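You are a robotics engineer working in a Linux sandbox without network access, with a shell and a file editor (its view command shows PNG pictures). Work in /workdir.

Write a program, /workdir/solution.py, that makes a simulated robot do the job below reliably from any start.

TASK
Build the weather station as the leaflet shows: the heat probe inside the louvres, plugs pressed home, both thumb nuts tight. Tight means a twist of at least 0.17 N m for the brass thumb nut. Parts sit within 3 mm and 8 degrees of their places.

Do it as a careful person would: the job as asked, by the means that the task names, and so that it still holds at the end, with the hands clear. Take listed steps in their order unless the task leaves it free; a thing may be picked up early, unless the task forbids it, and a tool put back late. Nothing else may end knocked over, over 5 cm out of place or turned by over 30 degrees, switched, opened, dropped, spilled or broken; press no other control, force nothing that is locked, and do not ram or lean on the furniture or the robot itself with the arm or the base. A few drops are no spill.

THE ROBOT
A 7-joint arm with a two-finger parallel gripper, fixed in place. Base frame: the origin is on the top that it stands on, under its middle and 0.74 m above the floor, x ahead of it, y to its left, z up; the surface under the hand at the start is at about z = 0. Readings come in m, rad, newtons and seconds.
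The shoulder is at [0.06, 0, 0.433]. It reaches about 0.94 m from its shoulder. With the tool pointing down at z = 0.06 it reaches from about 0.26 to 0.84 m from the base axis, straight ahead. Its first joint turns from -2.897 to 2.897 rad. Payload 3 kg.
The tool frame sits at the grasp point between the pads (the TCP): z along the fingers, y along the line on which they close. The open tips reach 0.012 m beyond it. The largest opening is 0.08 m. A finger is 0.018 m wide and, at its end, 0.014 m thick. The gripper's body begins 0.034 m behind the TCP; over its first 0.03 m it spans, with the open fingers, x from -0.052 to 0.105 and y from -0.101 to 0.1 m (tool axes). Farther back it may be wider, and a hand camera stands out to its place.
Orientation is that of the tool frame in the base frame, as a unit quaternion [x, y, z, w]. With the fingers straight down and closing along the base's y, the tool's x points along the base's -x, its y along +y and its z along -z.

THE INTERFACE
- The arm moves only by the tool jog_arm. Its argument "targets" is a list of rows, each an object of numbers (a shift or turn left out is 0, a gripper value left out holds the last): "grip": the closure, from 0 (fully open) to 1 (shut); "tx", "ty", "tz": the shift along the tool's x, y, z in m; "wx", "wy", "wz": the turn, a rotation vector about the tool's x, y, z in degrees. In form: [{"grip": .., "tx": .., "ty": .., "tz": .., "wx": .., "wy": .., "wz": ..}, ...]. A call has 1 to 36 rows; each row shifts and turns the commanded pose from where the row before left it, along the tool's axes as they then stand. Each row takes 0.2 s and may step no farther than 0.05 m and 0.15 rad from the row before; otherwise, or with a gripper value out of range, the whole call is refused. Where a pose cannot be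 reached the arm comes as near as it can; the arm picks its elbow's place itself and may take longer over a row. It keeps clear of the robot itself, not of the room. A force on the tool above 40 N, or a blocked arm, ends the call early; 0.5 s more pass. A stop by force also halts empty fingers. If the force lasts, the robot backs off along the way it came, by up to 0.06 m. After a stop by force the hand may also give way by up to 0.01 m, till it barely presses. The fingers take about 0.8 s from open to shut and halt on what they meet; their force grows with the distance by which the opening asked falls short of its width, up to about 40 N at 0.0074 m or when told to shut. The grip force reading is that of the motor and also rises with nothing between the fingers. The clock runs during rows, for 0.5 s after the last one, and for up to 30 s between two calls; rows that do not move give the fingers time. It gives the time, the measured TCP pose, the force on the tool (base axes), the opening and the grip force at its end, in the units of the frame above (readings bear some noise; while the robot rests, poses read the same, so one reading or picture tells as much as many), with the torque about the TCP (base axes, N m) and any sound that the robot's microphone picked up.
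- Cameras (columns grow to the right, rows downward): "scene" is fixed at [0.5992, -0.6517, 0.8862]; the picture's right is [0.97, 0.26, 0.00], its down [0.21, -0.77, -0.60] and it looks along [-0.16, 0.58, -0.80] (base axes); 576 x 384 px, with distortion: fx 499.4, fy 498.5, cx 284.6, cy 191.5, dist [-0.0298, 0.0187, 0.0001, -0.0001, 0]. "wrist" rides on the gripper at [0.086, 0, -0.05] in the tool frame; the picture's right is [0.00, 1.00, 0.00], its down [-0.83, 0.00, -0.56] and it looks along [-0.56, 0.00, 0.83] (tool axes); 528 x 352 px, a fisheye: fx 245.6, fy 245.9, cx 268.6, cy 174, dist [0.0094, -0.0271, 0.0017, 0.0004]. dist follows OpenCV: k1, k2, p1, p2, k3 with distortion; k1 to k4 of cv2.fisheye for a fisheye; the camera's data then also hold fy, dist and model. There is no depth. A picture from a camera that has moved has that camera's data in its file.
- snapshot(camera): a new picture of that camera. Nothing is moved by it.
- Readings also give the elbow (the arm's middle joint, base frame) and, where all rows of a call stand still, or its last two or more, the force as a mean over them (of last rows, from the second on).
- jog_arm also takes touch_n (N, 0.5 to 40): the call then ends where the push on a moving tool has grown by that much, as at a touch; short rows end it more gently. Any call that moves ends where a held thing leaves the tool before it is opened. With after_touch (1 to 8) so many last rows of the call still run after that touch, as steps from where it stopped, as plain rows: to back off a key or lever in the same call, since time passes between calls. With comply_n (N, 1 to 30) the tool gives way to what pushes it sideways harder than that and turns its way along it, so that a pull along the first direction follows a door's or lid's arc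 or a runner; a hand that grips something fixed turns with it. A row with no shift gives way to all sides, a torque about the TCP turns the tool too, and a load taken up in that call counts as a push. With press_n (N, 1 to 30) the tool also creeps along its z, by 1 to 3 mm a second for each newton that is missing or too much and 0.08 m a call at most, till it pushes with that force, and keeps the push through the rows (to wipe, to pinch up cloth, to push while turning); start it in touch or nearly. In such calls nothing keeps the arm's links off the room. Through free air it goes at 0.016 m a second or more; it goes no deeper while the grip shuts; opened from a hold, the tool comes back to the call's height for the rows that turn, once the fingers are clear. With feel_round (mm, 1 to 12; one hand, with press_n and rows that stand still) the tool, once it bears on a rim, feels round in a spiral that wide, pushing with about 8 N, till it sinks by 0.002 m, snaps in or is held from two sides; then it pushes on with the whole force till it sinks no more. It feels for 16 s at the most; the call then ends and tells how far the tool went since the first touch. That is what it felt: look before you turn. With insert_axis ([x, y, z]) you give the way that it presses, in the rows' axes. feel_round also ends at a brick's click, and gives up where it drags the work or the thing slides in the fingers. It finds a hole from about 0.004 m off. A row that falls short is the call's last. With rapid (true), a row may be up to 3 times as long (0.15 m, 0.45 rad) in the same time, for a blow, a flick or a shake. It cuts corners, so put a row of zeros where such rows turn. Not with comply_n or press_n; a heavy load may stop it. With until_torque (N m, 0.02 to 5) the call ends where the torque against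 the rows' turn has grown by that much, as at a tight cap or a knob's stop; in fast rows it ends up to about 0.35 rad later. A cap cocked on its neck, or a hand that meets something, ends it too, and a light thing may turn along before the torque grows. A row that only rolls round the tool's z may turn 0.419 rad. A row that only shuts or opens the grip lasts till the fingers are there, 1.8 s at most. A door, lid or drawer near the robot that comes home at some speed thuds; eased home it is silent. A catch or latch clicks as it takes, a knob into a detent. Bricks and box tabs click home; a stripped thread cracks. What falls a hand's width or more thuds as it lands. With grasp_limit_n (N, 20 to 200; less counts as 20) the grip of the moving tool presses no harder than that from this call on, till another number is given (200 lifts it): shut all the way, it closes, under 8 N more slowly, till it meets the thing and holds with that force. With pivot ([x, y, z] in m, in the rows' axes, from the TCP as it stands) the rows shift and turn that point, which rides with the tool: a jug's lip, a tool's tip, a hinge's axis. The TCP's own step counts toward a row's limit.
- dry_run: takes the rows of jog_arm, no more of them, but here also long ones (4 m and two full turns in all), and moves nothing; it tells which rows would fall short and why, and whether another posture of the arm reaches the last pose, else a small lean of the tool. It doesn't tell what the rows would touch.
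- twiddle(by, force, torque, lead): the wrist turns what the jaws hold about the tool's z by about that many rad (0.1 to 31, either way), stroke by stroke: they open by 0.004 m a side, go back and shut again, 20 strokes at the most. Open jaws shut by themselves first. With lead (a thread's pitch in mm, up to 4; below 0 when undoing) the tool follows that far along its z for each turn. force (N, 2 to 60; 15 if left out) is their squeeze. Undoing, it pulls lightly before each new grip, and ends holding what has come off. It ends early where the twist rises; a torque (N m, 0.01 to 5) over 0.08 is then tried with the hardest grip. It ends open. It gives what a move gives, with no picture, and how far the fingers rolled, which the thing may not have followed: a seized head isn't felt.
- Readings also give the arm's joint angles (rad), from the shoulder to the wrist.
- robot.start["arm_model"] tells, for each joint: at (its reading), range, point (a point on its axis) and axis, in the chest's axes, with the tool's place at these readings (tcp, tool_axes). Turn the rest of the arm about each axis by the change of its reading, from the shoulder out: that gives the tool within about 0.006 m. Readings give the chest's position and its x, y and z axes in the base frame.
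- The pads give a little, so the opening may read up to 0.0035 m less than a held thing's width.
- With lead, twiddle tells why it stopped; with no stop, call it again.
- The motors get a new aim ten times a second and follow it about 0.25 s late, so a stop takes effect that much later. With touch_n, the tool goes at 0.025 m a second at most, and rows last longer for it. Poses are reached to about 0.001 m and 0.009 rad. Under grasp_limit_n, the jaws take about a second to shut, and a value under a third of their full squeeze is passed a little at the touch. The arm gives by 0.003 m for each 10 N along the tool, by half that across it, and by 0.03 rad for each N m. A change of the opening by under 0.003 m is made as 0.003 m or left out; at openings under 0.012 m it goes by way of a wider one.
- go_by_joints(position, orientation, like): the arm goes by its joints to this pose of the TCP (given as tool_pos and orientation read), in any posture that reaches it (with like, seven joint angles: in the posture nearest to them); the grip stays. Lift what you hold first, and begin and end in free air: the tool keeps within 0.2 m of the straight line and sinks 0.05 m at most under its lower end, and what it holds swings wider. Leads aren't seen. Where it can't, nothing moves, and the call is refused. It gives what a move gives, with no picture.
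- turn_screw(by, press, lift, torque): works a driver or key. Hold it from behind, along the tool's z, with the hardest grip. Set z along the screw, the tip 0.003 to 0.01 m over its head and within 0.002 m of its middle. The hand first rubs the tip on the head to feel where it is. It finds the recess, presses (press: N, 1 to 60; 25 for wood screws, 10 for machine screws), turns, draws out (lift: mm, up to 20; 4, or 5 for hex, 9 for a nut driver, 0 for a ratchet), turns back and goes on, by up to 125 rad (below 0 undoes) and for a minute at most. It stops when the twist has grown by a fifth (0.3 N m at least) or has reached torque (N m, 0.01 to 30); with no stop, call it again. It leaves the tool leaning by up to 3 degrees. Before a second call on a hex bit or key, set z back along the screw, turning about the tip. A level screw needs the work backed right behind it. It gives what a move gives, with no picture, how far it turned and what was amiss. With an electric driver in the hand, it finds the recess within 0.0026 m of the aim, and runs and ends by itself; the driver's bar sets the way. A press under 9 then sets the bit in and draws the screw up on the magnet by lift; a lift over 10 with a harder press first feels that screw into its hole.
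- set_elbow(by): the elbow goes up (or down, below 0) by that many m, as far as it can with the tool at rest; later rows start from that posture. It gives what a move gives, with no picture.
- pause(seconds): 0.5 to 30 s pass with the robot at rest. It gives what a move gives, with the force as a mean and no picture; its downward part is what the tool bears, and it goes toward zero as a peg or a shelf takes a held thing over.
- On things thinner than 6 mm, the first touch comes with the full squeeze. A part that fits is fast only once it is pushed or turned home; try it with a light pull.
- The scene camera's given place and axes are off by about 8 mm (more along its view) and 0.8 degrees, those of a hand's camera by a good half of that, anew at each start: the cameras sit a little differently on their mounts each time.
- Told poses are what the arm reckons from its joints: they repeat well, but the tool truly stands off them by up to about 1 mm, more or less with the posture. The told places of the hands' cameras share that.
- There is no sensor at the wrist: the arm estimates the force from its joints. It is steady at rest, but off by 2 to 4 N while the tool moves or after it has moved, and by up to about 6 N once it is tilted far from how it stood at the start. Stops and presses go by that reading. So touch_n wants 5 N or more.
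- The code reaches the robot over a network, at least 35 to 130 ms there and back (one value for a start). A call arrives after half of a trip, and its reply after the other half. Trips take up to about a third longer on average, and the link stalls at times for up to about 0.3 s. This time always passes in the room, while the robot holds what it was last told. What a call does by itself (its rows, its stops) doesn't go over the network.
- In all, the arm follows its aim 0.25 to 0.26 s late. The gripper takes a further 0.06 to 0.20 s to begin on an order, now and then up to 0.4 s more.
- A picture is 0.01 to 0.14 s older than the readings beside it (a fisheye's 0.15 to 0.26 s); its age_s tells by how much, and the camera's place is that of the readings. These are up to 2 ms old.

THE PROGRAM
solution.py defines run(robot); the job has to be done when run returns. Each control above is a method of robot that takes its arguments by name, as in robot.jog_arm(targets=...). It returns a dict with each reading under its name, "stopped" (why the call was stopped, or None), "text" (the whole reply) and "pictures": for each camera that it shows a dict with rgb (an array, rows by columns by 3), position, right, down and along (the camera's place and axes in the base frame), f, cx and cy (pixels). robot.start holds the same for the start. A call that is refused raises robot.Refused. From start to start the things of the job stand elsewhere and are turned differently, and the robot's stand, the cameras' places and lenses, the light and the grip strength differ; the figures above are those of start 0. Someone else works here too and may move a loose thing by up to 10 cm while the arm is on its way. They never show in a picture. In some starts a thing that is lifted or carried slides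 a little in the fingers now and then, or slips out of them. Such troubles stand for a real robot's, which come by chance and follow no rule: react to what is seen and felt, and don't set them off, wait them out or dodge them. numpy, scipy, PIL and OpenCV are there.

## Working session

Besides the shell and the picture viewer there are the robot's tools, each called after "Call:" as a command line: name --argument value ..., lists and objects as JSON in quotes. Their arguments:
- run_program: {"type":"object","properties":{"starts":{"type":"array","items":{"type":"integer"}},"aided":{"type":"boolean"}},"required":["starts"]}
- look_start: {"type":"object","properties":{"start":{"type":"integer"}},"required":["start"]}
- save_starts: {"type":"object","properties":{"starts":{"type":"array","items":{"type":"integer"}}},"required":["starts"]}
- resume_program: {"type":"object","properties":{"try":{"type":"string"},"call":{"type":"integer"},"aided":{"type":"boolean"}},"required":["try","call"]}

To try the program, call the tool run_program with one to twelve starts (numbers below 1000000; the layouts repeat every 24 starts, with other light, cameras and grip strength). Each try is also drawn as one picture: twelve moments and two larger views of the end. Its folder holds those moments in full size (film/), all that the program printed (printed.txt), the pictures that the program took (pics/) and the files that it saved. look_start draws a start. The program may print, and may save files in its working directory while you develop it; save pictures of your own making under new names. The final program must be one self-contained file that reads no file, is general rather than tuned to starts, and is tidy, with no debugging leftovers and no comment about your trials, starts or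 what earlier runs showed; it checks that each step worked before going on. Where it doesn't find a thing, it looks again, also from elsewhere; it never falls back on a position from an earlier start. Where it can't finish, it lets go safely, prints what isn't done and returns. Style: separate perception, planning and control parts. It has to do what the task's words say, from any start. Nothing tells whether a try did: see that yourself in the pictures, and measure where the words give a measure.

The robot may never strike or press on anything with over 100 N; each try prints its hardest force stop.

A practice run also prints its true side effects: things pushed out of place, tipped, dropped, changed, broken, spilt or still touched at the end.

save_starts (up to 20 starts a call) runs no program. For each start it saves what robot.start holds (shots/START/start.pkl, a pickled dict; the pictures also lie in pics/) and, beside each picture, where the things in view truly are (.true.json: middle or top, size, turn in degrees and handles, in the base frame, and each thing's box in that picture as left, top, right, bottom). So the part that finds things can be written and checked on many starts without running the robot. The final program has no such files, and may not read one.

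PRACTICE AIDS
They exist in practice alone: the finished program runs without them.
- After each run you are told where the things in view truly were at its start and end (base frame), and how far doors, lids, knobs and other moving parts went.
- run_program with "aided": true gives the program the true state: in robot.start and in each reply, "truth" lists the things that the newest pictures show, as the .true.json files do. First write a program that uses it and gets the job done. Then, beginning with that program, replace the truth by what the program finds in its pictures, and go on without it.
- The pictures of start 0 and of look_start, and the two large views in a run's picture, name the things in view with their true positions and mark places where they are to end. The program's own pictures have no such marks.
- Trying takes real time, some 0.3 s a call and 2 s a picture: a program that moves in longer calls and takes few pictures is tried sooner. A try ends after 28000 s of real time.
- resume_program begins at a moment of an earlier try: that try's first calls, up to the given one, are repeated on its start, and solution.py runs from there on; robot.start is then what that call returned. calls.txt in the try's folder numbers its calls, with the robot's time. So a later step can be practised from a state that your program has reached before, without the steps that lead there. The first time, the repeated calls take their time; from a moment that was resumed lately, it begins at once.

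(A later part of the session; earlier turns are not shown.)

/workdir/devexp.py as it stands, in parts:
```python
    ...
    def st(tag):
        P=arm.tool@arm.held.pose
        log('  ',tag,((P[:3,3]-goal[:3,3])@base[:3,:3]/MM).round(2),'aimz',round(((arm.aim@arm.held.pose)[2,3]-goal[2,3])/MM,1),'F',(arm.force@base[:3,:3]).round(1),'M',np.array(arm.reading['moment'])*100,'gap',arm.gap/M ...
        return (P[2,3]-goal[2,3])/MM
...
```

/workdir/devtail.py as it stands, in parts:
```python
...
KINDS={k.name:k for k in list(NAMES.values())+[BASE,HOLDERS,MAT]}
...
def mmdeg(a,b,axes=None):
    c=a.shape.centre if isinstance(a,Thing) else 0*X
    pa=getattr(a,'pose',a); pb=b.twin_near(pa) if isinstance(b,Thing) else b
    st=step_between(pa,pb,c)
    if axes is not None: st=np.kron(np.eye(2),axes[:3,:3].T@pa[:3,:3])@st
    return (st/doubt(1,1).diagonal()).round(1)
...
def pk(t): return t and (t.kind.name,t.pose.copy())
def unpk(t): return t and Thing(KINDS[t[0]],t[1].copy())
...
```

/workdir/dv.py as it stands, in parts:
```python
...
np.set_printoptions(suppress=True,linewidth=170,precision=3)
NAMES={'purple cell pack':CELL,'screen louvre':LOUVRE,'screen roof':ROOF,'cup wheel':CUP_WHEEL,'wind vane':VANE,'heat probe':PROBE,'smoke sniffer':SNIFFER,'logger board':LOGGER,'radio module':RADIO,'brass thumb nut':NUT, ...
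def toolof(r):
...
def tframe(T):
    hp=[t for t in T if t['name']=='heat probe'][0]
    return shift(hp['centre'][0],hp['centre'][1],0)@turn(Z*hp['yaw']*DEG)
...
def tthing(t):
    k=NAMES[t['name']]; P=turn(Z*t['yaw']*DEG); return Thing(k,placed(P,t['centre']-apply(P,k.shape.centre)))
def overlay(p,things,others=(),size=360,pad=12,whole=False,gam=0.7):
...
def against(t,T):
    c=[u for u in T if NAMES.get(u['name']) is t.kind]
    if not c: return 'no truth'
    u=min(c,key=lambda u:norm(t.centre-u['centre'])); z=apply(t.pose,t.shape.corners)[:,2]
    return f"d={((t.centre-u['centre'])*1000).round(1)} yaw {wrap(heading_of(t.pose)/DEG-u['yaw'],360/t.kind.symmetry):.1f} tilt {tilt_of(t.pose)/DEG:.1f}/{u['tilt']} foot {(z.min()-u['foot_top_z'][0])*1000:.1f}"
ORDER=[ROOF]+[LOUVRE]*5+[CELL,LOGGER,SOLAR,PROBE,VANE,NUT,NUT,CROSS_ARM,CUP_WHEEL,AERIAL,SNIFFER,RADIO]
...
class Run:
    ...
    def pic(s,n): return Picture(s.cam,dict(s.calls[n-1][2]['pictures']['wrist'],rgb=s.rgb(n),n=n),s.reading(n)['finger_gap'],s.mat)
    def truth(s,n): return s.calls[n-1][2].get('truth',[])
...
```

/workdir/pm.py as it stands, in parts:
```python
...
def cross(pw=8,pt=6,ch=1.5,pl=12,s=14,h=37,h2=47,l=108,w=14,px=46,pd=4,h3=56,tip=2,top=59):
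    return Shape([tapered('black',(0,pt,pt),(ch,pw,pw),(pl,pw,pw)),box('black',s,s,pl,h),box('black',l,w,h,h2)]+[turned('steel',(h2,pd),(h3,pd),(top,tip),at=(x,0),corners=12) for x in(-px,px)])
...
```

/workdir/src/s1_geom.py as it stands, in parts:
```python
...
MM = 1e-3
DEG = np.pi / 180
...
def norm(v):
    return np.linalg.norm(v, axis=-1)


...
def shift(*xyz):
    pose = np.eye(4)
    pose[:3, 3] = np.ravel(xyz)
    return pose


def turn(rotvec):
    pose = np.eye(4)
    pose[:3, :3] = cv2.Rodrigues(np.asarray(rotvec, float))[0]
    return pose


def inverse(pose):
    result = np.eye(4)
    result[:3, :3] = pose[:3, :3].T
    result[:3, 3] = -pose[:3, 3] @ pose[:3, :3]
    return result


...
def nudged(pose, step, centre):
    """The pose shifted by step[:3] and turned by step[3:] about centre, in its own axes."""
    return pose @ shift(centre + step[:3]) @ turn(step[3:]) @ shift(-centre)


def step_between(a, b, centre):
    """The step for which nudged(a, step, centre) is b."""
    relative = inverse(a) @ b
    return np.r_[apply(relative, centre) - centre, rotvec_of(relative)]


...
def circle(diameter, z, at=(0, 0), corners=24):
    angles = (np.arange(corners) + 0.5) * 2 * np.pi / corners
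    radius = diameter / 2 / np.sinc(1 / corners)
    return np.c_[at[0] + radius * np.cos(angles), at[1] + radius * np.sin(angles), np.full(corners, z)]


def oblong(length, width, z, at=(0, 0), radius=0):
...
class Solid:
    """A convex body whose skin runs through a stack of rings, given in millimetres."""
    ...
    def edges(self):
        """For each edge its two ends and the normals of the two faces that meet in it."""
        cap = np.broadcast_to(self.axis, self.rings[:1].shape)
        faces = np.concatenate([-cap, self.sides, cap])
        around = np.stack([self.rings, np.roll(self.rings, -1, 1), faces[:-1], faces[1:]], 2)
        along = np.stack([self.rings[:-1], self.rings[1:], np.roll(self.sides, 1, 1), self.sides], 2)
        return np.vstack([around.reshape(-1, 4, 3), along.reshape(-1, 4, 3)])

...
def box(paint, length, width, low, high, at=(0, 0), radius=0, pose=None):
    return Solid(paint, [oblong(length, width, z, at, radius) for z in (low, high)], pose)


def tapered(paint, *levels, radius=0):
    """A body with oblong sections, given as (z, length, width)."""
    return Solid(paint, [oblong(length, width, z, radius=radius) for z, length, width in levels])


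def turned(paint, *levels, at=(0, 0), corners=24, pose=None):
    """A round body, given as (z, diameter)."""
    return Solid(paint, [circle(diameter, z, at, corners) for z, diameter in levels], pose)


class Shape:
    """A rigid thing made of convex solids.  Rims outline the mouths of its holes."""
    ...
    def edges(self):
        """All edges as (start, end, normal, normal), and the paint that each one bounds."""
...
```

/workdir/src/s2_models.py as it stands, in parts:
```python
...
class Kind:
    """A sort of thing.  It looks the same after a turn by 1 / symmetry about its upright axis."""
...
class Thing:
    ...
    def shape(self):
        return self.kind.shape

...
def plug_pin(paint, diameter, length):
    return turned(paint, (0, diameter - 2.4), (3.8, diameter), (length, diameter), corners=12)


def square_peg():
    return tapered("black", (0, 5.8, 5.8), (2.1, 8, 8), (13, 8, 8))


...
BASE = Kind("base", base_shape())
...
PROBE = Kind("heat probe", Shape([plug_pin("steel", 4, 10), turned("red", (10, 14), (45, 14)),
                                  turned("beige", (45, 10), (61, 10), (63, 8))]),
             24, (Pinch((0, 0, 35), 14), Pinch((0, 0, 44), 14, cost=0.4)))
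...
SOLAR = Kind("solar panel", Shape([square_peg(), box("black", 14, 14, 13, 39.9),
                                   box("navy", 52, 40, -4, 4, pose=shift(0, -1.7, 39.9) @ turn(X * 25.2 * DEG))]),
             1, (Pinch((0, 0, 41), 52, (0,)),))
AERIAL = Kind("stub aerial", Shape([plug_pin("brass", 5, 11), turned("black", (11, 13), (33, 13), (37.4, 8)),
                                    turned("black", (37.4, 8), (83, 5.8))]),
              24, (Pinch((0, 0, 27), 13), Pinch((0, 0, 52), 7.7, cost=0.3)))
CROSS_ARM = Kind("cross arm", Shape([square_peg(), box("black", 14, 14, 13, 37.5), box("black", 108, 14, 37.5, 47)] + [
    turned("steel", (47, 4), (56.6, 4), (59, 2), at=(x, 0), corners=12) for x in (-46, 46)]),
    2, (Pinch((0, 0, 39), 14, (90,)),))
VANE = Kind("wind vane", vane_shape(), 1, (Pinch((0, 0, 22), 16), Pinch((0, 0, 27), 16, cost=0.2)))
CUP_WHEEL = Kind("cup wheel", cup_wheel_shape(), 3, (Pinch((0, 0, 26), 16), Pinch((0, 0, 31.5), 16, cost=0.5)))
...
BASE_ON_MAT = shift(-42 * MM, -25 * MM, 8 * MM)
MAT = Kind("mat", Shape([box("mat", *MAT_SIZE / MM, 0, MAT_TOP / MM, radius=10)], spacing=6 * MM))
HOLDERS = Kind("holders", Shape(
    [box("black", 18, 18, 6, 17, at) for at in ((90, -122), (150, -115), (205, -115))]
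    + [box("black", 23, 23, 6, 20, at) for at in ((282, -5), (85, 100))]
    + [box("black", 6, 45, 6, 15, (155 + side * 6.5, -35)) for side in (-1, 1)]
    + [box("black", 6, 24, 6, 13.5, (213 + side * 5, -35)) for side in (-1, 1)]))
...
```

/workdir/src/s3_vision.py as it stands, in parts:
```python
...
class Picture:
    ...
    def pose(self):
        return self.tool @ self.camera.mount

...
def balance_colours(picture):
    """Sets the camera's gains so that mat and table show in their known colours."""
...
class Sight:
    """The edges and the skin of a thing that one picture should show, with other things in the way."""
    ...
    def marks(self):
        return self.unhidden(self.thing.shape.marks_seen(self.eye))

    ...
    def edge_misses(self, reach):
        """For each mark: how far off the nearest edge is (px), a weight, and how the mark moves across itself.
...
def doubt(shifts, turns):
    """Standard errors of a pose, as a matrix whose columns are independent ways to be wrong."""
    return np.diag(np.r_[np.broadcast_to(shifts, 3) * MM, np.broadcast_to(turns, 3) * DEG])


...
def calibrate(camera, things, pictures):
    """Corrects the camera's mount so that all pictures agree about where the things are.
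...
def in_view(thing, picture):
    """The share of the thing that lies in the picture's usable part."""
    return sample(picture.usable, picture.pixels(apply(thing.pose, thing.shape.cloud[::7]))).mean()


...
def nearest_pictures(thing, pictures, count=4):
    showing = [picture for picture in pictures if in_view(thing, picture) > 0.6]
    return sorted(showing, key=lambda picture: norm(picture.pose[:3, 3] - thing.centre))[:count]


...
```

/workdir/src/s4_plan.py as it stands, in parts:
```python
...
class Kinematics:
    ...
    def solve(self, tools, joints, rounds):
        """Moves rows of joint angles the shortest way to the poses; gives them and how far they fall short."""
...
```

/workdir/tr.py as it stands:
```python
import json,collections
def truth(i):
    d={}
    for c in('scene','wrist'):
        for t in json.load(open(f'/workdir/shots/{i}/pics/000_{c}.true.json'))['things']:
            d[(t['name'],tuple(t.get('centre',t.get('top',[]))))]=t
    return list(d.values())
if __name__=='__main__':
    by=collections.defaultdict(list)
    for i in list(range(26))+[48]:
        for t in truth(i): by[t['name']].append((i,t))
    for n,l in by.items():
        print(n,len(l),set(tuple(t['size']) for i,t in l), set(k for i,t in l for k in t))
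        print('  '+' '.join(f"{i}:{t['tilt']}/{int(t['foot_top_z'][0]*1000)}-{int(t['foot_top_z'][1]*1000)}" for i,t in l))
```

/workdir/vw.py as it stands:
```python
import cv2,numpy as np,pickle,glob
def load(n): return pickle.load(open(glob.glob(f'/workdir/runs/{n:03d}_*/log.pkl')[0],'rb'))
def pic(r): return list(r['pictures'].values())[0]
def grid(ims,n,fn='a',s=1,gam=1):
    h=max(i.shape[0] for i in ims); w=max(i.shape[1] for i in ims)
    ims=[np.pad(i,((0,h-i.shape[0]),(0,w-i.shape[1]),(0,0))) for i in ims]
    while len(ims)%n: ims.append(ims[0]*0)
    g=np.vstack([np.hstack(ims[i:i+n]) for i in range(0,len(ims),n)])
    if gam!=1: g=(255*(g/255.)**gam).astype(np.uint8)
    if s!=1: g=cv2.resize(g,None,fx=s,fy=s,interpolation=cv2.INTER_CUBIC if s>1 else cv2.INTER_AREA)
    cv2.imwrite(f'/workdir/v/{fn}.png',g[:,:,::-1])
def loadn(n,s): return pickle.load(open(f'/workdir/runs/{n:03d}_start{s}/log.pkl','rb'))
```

View /workdir/v/a.png

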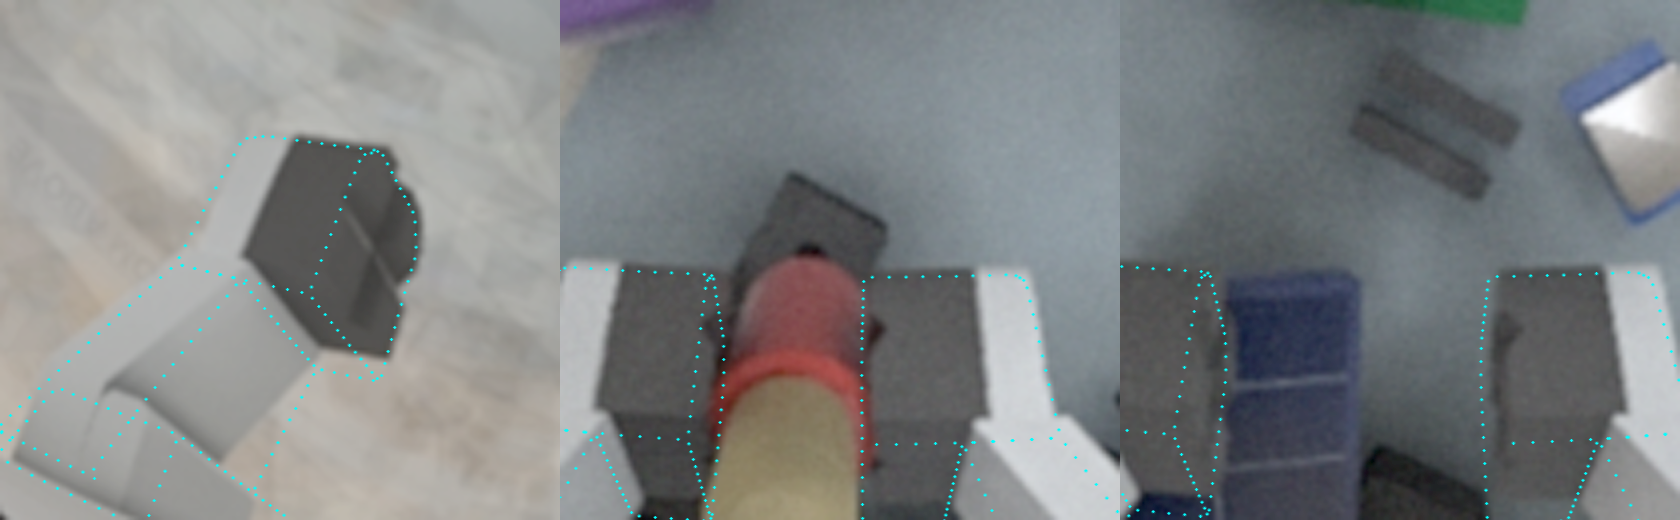

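```bash
cd /workdir && cat > prep.py <<'E'
# builds data set for the bundle: per run: camera, list of (instance things, picture numbers)
from dv import *
RUNS=[(12,s) for s in (0,1,2,4,5,7)]+[(13,s) for s in (3,6,9,10,17,19,21,22,23)]
STOW={PROBE:(150,-115,7,0),AERIAL:(90,-122,7,0),SOLAR:(282,-5,7,0),CROSS_ARM:(85,100,7,0)}
def prep(n,s):
    R=Run(n,s); shots=[k for k in R.shots if k<=26][2:]; T={}
    for k in shots:
        for t in R.truth(k):
            if t['name'] in NAMES and 'centre' in t and not any(u['name']==t['name'] and norm(np.subtract(u['centre'],t['centre']))<.01 for u in T.values()): T[len(T)]=t
    T=list(T.values()); R.mat=mat=Thing(MAT,tframe(T)@shift(-0.15,0.115,0)); R.cam.mount=R.cam.told_mount
    base=Thing(BASE,mat.pose@BASE_ON_MAT); calibrate(R.cam,[Thing(BASE,base.pose)],[R.pic(k) for k in shots]); P=[R.pic(k) for k in shots]; balance_colours(P[0])
    things=[base,Thing(HOLDERS,mat.pose)]+[Thing(k,mat.pose@shift(np.array(v[:3])*MM)) for k,v in STOW.items()]
    for t in T:
        k=NAMES[t['name']]
        if k not in STOW and t['tilt']<0.5 and k is not CUP_WHEEL:
            th=tthing(dict(t,yaw=t['yaw']+180*(k is VANE))); th.pose[2,3]=t['foot_top_z'][0]; things.append(th)
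    return dict(n=n,s=s,shots=shots,mount=R.cam.mount,gains=R.cam.gains,mat=pk(mat),things=[pk(t) for t in things],T=T)
if __name__=='__main__':
    from multiprocessing import Pool
    pickle.dump(Pool(2).starmap(prep,RUNS),open('surv.pkl','wb'))
E
time python prep.py
cat > bundle.py <<'E'
from dv import *
PAR={}; SIG={}; USED={}; CUR=[None]
def V(name,v,sig=1.0):
    name=CUR[0]+'.'+name; SIG.setdefault(name,(v,sig)); return PAR.setdefault(name,v)
def m_base():
    h=V('h',8,.01); so=[box("slate",V('L',210),V('W',110),V('z0',-2),h,(V('x',42),0),V('r',8))]; rims=[]
    for nm,paint,w,d,top,x,y,hole in (('pr',"black",16,16,19,0,0,4),('sn',"white",14,14,18,0,-43,4),('lo',"white",14,36,18,80,-20,(4.2,24.2)),('ae',"brass",14,14,20,76,40,5),('so',"black",18,18,22,122,36,(8.3,8.3))):
        at=(V(nm+'x',x),V(nm+'y',y)); top=V(nm+'top',top); so.append(box(paint,V(nm+'w',w),V(nm+'d',d),h,top,at))
        rims.append(oblong(V(nm+'h1',hole[0]),V(nm+'h2',hole[1]),top,at) if isinstance(hole,tuple) else circle(V(nm+'hole',hole),top,at,12))
    cx,cy,ct=V('cx',122),V('cy',-24),V('ctop',15); a,b,t=V('ca',16.5),V('cb',24.5),V('ct',3); tip=V('tip',123); bt=V('btop',20)
    for side in (-1,1):
        rx=V(f'rx{side}',36*side); d=V('rd',5.8)
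        so+=[box("black",t,2*b+t,h,ct,(cx+side*a,cy)),box("black",2*a+t,t,h,ct,(cx,cy+side*b)),box("slate",V('bw',16),V('bd',28),h,bt,(rx,0)),turned("steel",(bt,d),(tip-V('ch',3.3),d),(tip,V('td',2.8)),at=(rx,V('ry',0)),corners=12)]
    return Shape(so,rims,2.5*MM)
def m_probe():
    d,t,b,top=V('d',14),V('t',45),V('b',10),V('top',63)
    return Shape([plug_pin("steel",4,10),turned("red",(10,V('d0',13)),(V('z1',11),d),(V('z2',43.5),d),(t,V('d3',12))),turned("beige",(t,b),(V('z4',61),V('b2',10)),(top,V('d5',8)))])
def m_sniffer():
    t=V('t',19); return Shape([plug_pin("steel",4,10),turned("orange",(V('z0',10),V('d',19)),(t,V('d',19))),turned("steel",(t,V('s',17)),(V('z',24.2),V('s',17)),(V('top',27),V('d2',14)))])
def m_aerial():
    z=V('z2',37.4); return Shape([plug_pin("brass",5,11),turned("black",(11,V('d',13)),(V('z1',33),V('d',13)),(z,V('d2',8))),turned("black",(z,V('d3',8)),(V('z3',81),V('d4',6)),(V('top',84),V('d5',3)))])
def m_cross():
    lo,hi,top=V('lo',37.5,3),V('hi',47,2),V('top',59)
    return Shape([square_peg(),box("black",V('pw',14),V('pd',14),13,lo),box("black",V('L',108,3),V('W',14),lo,hi)]+[turned("steel",(hi,V('d',4)),(top-2.4,V('d',4)),(top,V('d2',2)),at=(x*V('x',46,2),0),corners=12) for x in (-1,1)])
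def m_solar(): return Shape([square_peg(),box("black",V('pw',14),V('pd',14),13,39.9),box("navy",V('L',52),V('W',40),-V('t',4),V('t',4),pose=shift(0,V('y',-1.7),V('z',39.9))@turn(X*V('a',25.2,2)*DEG))])
def m_logger():
    a,b,top=V('a',15),V('b',16.6),V('top',23.6); chips=[box("black",V('cw',11.8),V('cd',9.4),b,V('ct',18),(0,y*V('cy',17.4))) for y in (-1,1)]
    return Shape([tapered("brass",(0,1.7,21.7),(1.8,4,24),(8,4,24)),box("black",V('w',26),V('d',50),8,a),box("green",V('gw',28),V('gd',52),a,b,radius=2),box("black",V('sw',9),V('sd',22),b,top)]+chips,[oblong(V('h1',3.3),V('h2',16.2),top)])
def m_radio():
    a,b=V('a',6.5),V('b',8.2); return Shape([tapered("brass",(0,1.3,14.3),(1.5,3,16),(a,3,16)),box("blue",V('w',18),V('d',26),a,b,radius=1.5),box("steel",V('sw',17),V('sd',18),b,V('top',16))])
def m_screen(roof):
    CUR[0]='scr'; a,b,c=V('a',4),V('b',12),V('c',15); so=[box("white",V('L',100),V('W',56),a,b,radius=V('r',6)),box("white",V('L2',90),V('W2',46),b,c,radius=5)]+[box("white",14,28,0,a,(x,0)) for x in (-36,36)]
    rims=[circle(V('hole',7.1),z,(x*V('hx',36),0),12)[::w] for x in (-1,1) for z,w in ((c,1),(0,-1))]
    if roof: return Shape(so+[box("black",V('sw',20),V('sw',20),c,V('top',29))],rims+[oblong(V('sh',8.3),V('sh',8.3),V('top',29))],2*MM)
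    return Shape(so,rims+[oblong(V('wl',42),V('ww',22),c),oblong(V('wl',42),V('ww',22),a)[::-1]],2*MM)
def m_nut(): return Shape([turned("brass",(0,14),(V('a',4),14)),turned("brass",(V('a',4),V('d',25)),(V('top',14),V('d',25)))],[circle(V('h',6.6),V('top',14),corners=12)])
def m_holders():
    so=[box("black",V(f'w{i}',w),V(f'w{i}',w),6,V(f't{i}',t),(V(f'x{i}',x),V(f'y{i}',y))) for i,(w,t,x,y) in enumerate(((18,17,90,-122),(18,17,150,-115),(18,17,205,-115),(23,20,282,-5),(23,20,85,100)))]
    return Shape(so+[box("black",V(f'rw{i}',6),V(f'rl{i}',l),6,V(f'rt{i}',t),(V(f'rx{i}',x)+sd*V(f'rs{i}',g),V(f'ry{i}',-35))) for i,(l,t,x,g) in enumerate(((45,15,155,6.5),(24,13.5,213,5))) for sd in (-1,1)])
def m_pads():
    def sec(sd,z,w,i,o): return oblong(w,o-i,z,(0,sd*(80+i+o)/2))
    z0,z1,w,i=V('z0',-5.2),V('z1',11.8,.3),V('w',17.6,.3),V('i',0.3,.3); a,b=V('a',8.7),V('b',7.6)
    return Shape([Solid("black",[sec(sd,z0,w,i,a),sec(sd,z1,w,i,b)]) for sd in (-1,1)]+[Solid("white",[sec(sd,z0,w,a,V('c',15.3)),sec(sd,z1,w,b,V('d',13))]) for sd in (-1,1)])
MODELS={'base':m_base,'heat probe':m_probe,'smoke sniffer':m_sniffer,'stub aerial':m_aerial,'cross arm':m_cross,'solar panel':m_solar,'logger board':m_logger,'radio module':m_radio,'screen louvre':lambda:m_screen(0),'screen roof':lambda:m_screen(1),'thumb nut':m_nut,'holders':m_holders,'pads':m_pads}
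KINDS['pads']=Kind('pads',None)
def make(k): CUR[0]=k[:8]; return MODELS[k]()
def adj(A,c):
    "J(thing nudge about c) -> J(nudge of frame A (given in thing frame), thing moving with it)"
    M=np.zeros((6,6)); Rm=A[:3,:3]; M[:3,:3]=M[3:,3:]=Rm; M[:3,3:]=np.cross(Rm.T,c-A[:3,3]).T; return M
if __name__=='__main__':
    D=pickle.load(open('surv.pkl','rb'))
    for k in MODELS: KINDS[k].shape=make(k)
    names=list(PAR); NP=len(names)
    for d in D:
        R=Run(d['n'],d['s']); R.mat=unpk(d['mat']); R.cam.mount=d['mount']; d['cam']=R.cam; d['P']=[R.pic(k) for k in d['shots']]; d['t0']=[p.tool for p in d['P']]
        d['th']=[unpk(t) for t in d['things']]; d['p0']=[t.pose for t in d['th']]; d['bias']=np.zeros(2); R.calls=None
    for it,reach in enumerate((4,3,2,2,2)):
        dP={}
        for k in MODELS:
            KINDS[k].shape=S=make(k); E0=S.edges[0][:,:2]; dP[k]=[]; S.tree=cKDTree(S.marks['point'])
            for j,nm in enumerate(names):
                if nm.split('.')[0]==CUR[0]:
                    PAR[nm]+=.01; E=(make(k).edges[0][:,:2]-E0)[S.marks['edge']]/.01; PAR[nm]-=.01; sh=S.marks['share'][:,None]; dP[k].append((j,E[:,0]*(1-sh)+E[:,1]*sh))
        HP=np.diag([1/SIG[n][1]**2 for n in names]); gP=HP@[SIG[n][0]-PAR[n] for n in names]; st={}
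        for d in D:
            P,th,cam=d['P'],d['th'],d['cam']; oP=NP+8; oT=oP+6*len(P); N=oT+6*len(th); H=np.zeros((N,N)); g=np.zeros(N)
            def prior(o,sg,cur): i=np.arange(o,o+len(cur)); H[i,i]+=1/sg**2; g[i]-=cur/sg**2
            prior(NP,doubt(5,.6).diagonal(),step_between(cam.told_mount,cam.mount,0*X)); prior(NP+6,np.array([.03,.3]),np.zeros(2))
            for i,t in enumerate(th): prior(oT+6*i,doubt((.5,.5,.3),(.15,.15,.1 if i<2 else .4)).diagonal()*(3 if 2<=i<6 else 1)**np.array([0,0,0,1,1,1]),step_between(d['p0'][i],t.pose,t.shape.centre))
            for v,p in enumerate(P):
                prior(oP+6*v,doubt(.35,.05).diagonal(),step_between(d['t0'][v],p.tool,0*X))
                for i,t in enumerate(th+[Thing(KINDS['pads'],p.tool)]):
                    pad=i==len(th)
                    if pad: u=p.usable; p.usable=u*0+1
                    elif in_view(t,p)<.5 or norm(p.pose[:3,3]-t.centre)>.37: continue
                    s=Sight(t,p,[] if pad else [o for o in th if o is not t]); pts=s.marks[0]
                    if pad: p.usable=u
                    if len(pts)<8: continue
                    r,w,J=s.edge_misses(reach); st.setdefault(t.kind.name,[]).append(np.c_[r,w]); w=w/(1+((r-J[:,6:]@d['bias'])/(.25*reach))**2)*(.2 if pad else 2)
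                    back=inverse(t.pose); c=t.shape.centre; cols=list(range(NP,NP+8)); JJ=[-J[:,:6]@adj(back@p.pose,c),J[:,6:]]
                    if not pad: cols+=list(range(oP+6*v,oP+6*v+6))+list(range(oT+6*i,oT+6*i+6)); JJ+=[-J[:,:6]@adj(back@p.tool,c),J[:,:6]]
                    if t.kind.name in dP:
                        ix=t.shape.tree.query(pts)[1]; cols+=[j for j,_ in dP[t.kind.name]]; JJ+=[np.sum(E[ix]*J[:,:3],1)[:,None] for _,E in dP[t.kind.name]]
                    JJ=np.hstack(JJ); H[np.ix_(cols,cols)]+=JJ.T@(JJ*w[:,None]); g[cols]+=JJ.T@(w*r)
                p.__dict__.pop('sharp',0)
            d['A']=np.linalg.solve(H[NP:,NP:],np.c_[H[NP:,:NP],g[NP:]]); HP+=H[:NP,:NP]-H[:NP,NP:]@d['A'][:,:NP]; gP+=g[:NP]-H[:NP,NP:]@d['A'][:,NP]
        x=np.linalg.solve(HP,gP)
        for n,v in zip(names,x): PAR[n]+=v
        for d in D:
            y=d['A'][:,NP]-d['A'][:,:NP]@x; d['cam'].mount=nudged(d['cam'].mount,y[:6],0*X); d['bias']=y[6:8]; y=y[8:].reshape(-1,6)
            for p,s in zip(d['P'],y): p.tool=nudged(p.tool,s,0*X)
            for t,s in zip(d['th'],y[len(d['P']):]): t.pose=nudged(t.pose,s,t.shape.centre)
        print(it,{k[:6]:round(float(np.sqrt(np.average(np.vstack(v)[:,0]**2,weights=np.vstack(v)[:,1]))),2) for k,v in st.items()},flush=True)
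    for k in dict.fromkeys(n.split('.')[0] for n in names): print(k,' '.join(f"{n.split('.')[1]}={PAR[n]:.1f}"+(f'({SIG[n][0]})' if abs(PAR[n]-SIG[n][0])>.35 else '') for n in names if n.startswith(k+'.')))
    for d in D: print(d['s'],mmdeg(d['mount'],d['cam'].mount),d['bias'],mmdeg(d['p0'][0],d['th'][0].pose))
    print('tool sd',np.std([mmdeg(a,p.tool) for d in D for a,p in zip(d['t0'],d['P'])],0))
    pickle.dump((PAR,{d['s']:d['cam'].mount for d in D}),open('bundle.pkl','wb'))
E
time python bundle.py
```

```text
0 {'base': 1.15, 'heat p': 1.1, 'stub a': 1.25, 'cross ': 1.23, 'screen': 1.29, 'smoke ': 1.19, 'thumb ': 1.08, 'pads': 1.89, 'holder': 1.17, 'wind v': 1.15, 'radio ': 1.18, 'solar ': 2.01, 'logger': 1.1, 'cell p': 1.01}
1 {'base': 0.76, 'heat p': 0.97, 'stub a': 0.8, 'cross ': 0.78, 'screen': 0.97, 'smoke ': 0.85, 'thumb ': 0.62, 'pads': 1.45, 'holder': 0.81, 'wind v': 0.93, 'radio ': 1.0, 'solar ': 1.62, 'logger': 0.89, 'cell p': 0.65}
2 {'base': 0.61, 'heat p': 0.83, 'stub a': 0.59, 'cross ': 0.57, 'screen': 0.69, 'smoke ': 0.71, 'thumb ': 0.49, 'pads': 1.06, 'holder': 0.61, 'wind v': 0.79, 'radio ': 0.77, 'solar ': 1.17, 'logger': 0.72, 'cell p': 0.56}
3 {'base': 0.58, 'heat p': 0.8, 'stub a': 0.57, 'cross ': 0.55, 'screen': 0.67, 'smoke ': 0.69, 'thumb ': 0.47, 'pads': 1.02, 'holder': 0.57, 'wind v': 0.78, 'radio ': 0.74, 'solar ': 1.17, 'logger': 0.68, 'cell p': 0.56}
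4 {'base': 0.58, 'heat p': 0.78, 'stub a': 0.57, 'cross ': 0.55, 'screen': 0.53, 'smoke ': 0.68, 'thumb ': 0.47, 'pads': 1.0, 'holder': 0.56, 'wind v': 0.77, 'radio ': 0.72, 'solar ': 1.16, 'logger': 0.7, 'cell p': 0.56}
base h=8.0 L=209.6(210) W=109.3(110) z0=0.4(-2) x=42.2 r=7.8 prx=0.3 pry=0.1 prtop=18.5(19) prw=15.5(16) prd=15.7 prhole=3.2(4) snx=0.2 sny=-42.9 sntop=18.1 snw=14.8(14) snd=14.7(14) snhole=3.1(4) lox=80.3 loy=-19.9 lotop=18.3 low=14.9(14) lod=36.7(36) loh1=3.4(4.2) loh2=23.5(24.2) aex=76.3 aey=40.0 aetop=19.9 aew=14.3 aed=14.0 aehole=3.8(5) sox=122.5(122) soy=36.1 sotop=21.8 sow=17.5(18) sod=17.4(18) soh1=7.5(8.3) soh2=7.6(8.3) cx=122.3 cy=-23.9 ctop=14.4(15) ca=16.0(16.5) cb=24.1(24.5) ct=0.6(3) tip=122.9 btop=19.1(20) rx-1=-35.8 rd=5.2(5.8) bw=15.6(16) bd=27.5(28) ch=3.2 td=2.9 ry=0.3 rx1=36.2
heat pro d=13.2(14) t=45.8(45) b=11.1(10) top=62.3(63) d0=15.9(13) z1=8.0(11) z2=43.5 d3=12.9(12) z4=60.3(61) b2=9.5(10) d5=7.3(8)
smoke sn t=17.0(19) z0=8.6(10) d=18.4(19) s=17.4(17) z=21.0(24.2) top=25.2(27) d2=14.2
stub aer z2=37.5 d=12.0(13) z1=31.3(33) d2=8.2 d3=7.1(8) z3=79.9(81) d4=5.1(6) top=82.7(84) d5=2.3(3)
cross ar lo=37.8 hi=45.6(47) top=58.3(59) pw=14.3 pd=13.4(14) L=107.3(108) W=13.7 d=2.9(4) d2=2.5(2) x=45.9
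solar pa pw=13.7 pd=13.8 L=51.8 W=39.1(40) t=3.9 y=-1.7 z=40.0 a=23.7(25.2)
logger b a=15.1 b=15.6(16.6) top=22.9(23.6) cw=11.3(11.8) cd=9.3 ct=17.2(18) cy=17.1 w=27.4(26) d=49.3(50) gw=28.0 gd=51.9 sw=8.8 sd=21.6(22) h1=2.8(3.3) h2=15.9
radio mo a=6.9(6.5) b=7.5(8.2) w=17.5(18) d=25.9 sw=17.4(17) sd=18.2 top=15.1(16)
scr a=11.2(4) b=11.4(12) c=15.0 L=101.1(100) W=57.1(56) r=7.1(6) L2=90.3 W2=46.1 hole=5.3(7.1) hx=36.0 wl=40.8(42) ww=24.8(22) sw=19.4(20) top=28.0(29) sh=7.6(8.3)
thumb nu a=4.2 d=24.5(25) top=13.1(14) h=5.0(6.6)
holders w0=17.6(18) t0=16.1(17) x0=90.2 y0=-122.1 w1=17.6(18) t1=15.4(17) x1=150.3 y1=-115.2 w2=17.6(18) t2=14.6(17) x2=205.2 y2=-115.2 w3=21.3(23) t3=18.4(20) x3=280.0(282) y3=-5.4(-5) w4=21.5(23) t4=18.1(20) x4=85.4(85) y4=99.7 rw0=4.9(6) rl0=43.5(45) rt0=13.2(15) rx0=155.4(155) rs0=6.5 ry0=-35.2 rw1=6.0 rl1=23.5(24) rt1=11.3(13.5) rx1=215.2(213) rs1=4.5(5) ry1=-35.2
pads z0=-5.0 z1=11.1(11.8) w=17.5 i=-0.0 a=8.9 b=8.9(7.6) c=14.6(15.3) d=13.6(13)
0 [-0.4  0.7 -0.2  0.2 -0.   0. ] [-0.04  0.18] [ 0.2  0.  -0.5  0.  -0.   0. ]
1 [ 1.1  0.6  0.1  0.  -0.1 -0.1] [-0.05  0.15] [-0.5 -0.8 -0.4  0.1  0.2  0.1]
2 [ 0.7  1.1 -0.2  0.1 -0.1 -0. ] [-0.05  0.15] [-0.4 -0.6 -0.5  0.   0.1  0. ]
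4 [-0.3  0.5  0.8  0.  -0.  -0. ] [-0.07  0.2 ] [-0.5 -0.6 -0.6  0.   0.1  0. ]
5 [-0.1 -0.5  0.4 -0.  -0.   0. ] [-0.05  0.14] [ 0.1 -0.2 -0.5  0.   0.1  0. ]
7 [ 0.4  0.8 -0.4  0.1 -0.   0. ] [-0.05  0.18] [ 0.2 -0.5 -0.6  0.   0.   0. ]
3 [-0.4 -0.3  0.2  0.1  0.  -0. ] [-0.05  0.24] [ 0.4 -0.1 -0.6  0.2  0.  -0. ]
6 [-0.8 -0.   0.1  0.1  0.  -0. ] [-0.05  0.19] [ 0.4  0.4 -0.6  0.2  0.  -0. ]
9 [-0.1 -0.4 -0.8  0.1  0.   0. ] [-0.05  0.16] [ 0.8 -0.2 -0.5  0.1  0.   0. ]
10 [-1.1 -0.8  0.3 -0.1 -0.  -0.1] [-0.05  0.2 ] [ 0.2  0.  -0.5  0.1  0.1 -0. ]
17 [ 1.4 -0.   0.7  0.1 -0.1 -0. ] [-0.06  0.2 ] [-0.  -0.4 -0.6  0.1  0.1  0.1]
19 [-0.8  0.2  0.  -0.  -0.  -0. ] [-0.06  0.11] [-0.7  0.1 -0.5  0.   0.1  0. ]
21 [-0.3 -0.3  0.5  0.1 -0.  -0.1] [-0.05  0.23] [ 0.4  0.1 -0.5  0.2  0.1 -0. ]
22 [ 1.   0.3  0.5 -0.  -0.1 -0.1] [-0.05  0.18] [-0.5 -0.7 -0.7  0.1  0.1  0. ]
23 [ 0.4  0.9  0.4  0.1 -0.  -0.1] [-0.04  0.13] [-0.7 -0.4 -0.6  0.1  0.1  0. ]
tool sd [0.38 0.5  0.24 0.03 0.03 0.  ]
real	0m48.729s
user	1m30.717s
sys	0m2.187s

real	0m57.451s
user	0m55.696s
sys	0m1.803s
```

```bash
cd /workdir && cat > t2.py <<'E'
from bundle import *
par,M=pickle.load(open('bundle.pkl','rb')); PAR.update(par); D=pickle.load(open('surv.pkl','rb')); ims=[]
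for d in (D[0],D[1],D[4]):
    R=Run(d['n'],d['s']); R.mat=unpk(d['mat']); R.cam.mount=M[d['s']]; P=[R.pic(k) for k in d['shots']]; th=[unpk(t) for t in d['things']]
    for t in th[4:6]:
        t.pose=t.pose@shift(-.002*(t.kind is SOLAR),0,0); ims+=[overlay(p,[t,th[1]],size=280) for p in nearest_pictures(t,P,2)]
    p=P[1]; p.usable=p.usable*0+1; KINDS['pads'].shape=Shape(make('pads').solids[::2]); ims.append(overlay(p,[Thing(KINDS['pads'],p.tool)],size=280))
grid(ims,5)
E
python t2.py
```

```text
(no output)
```

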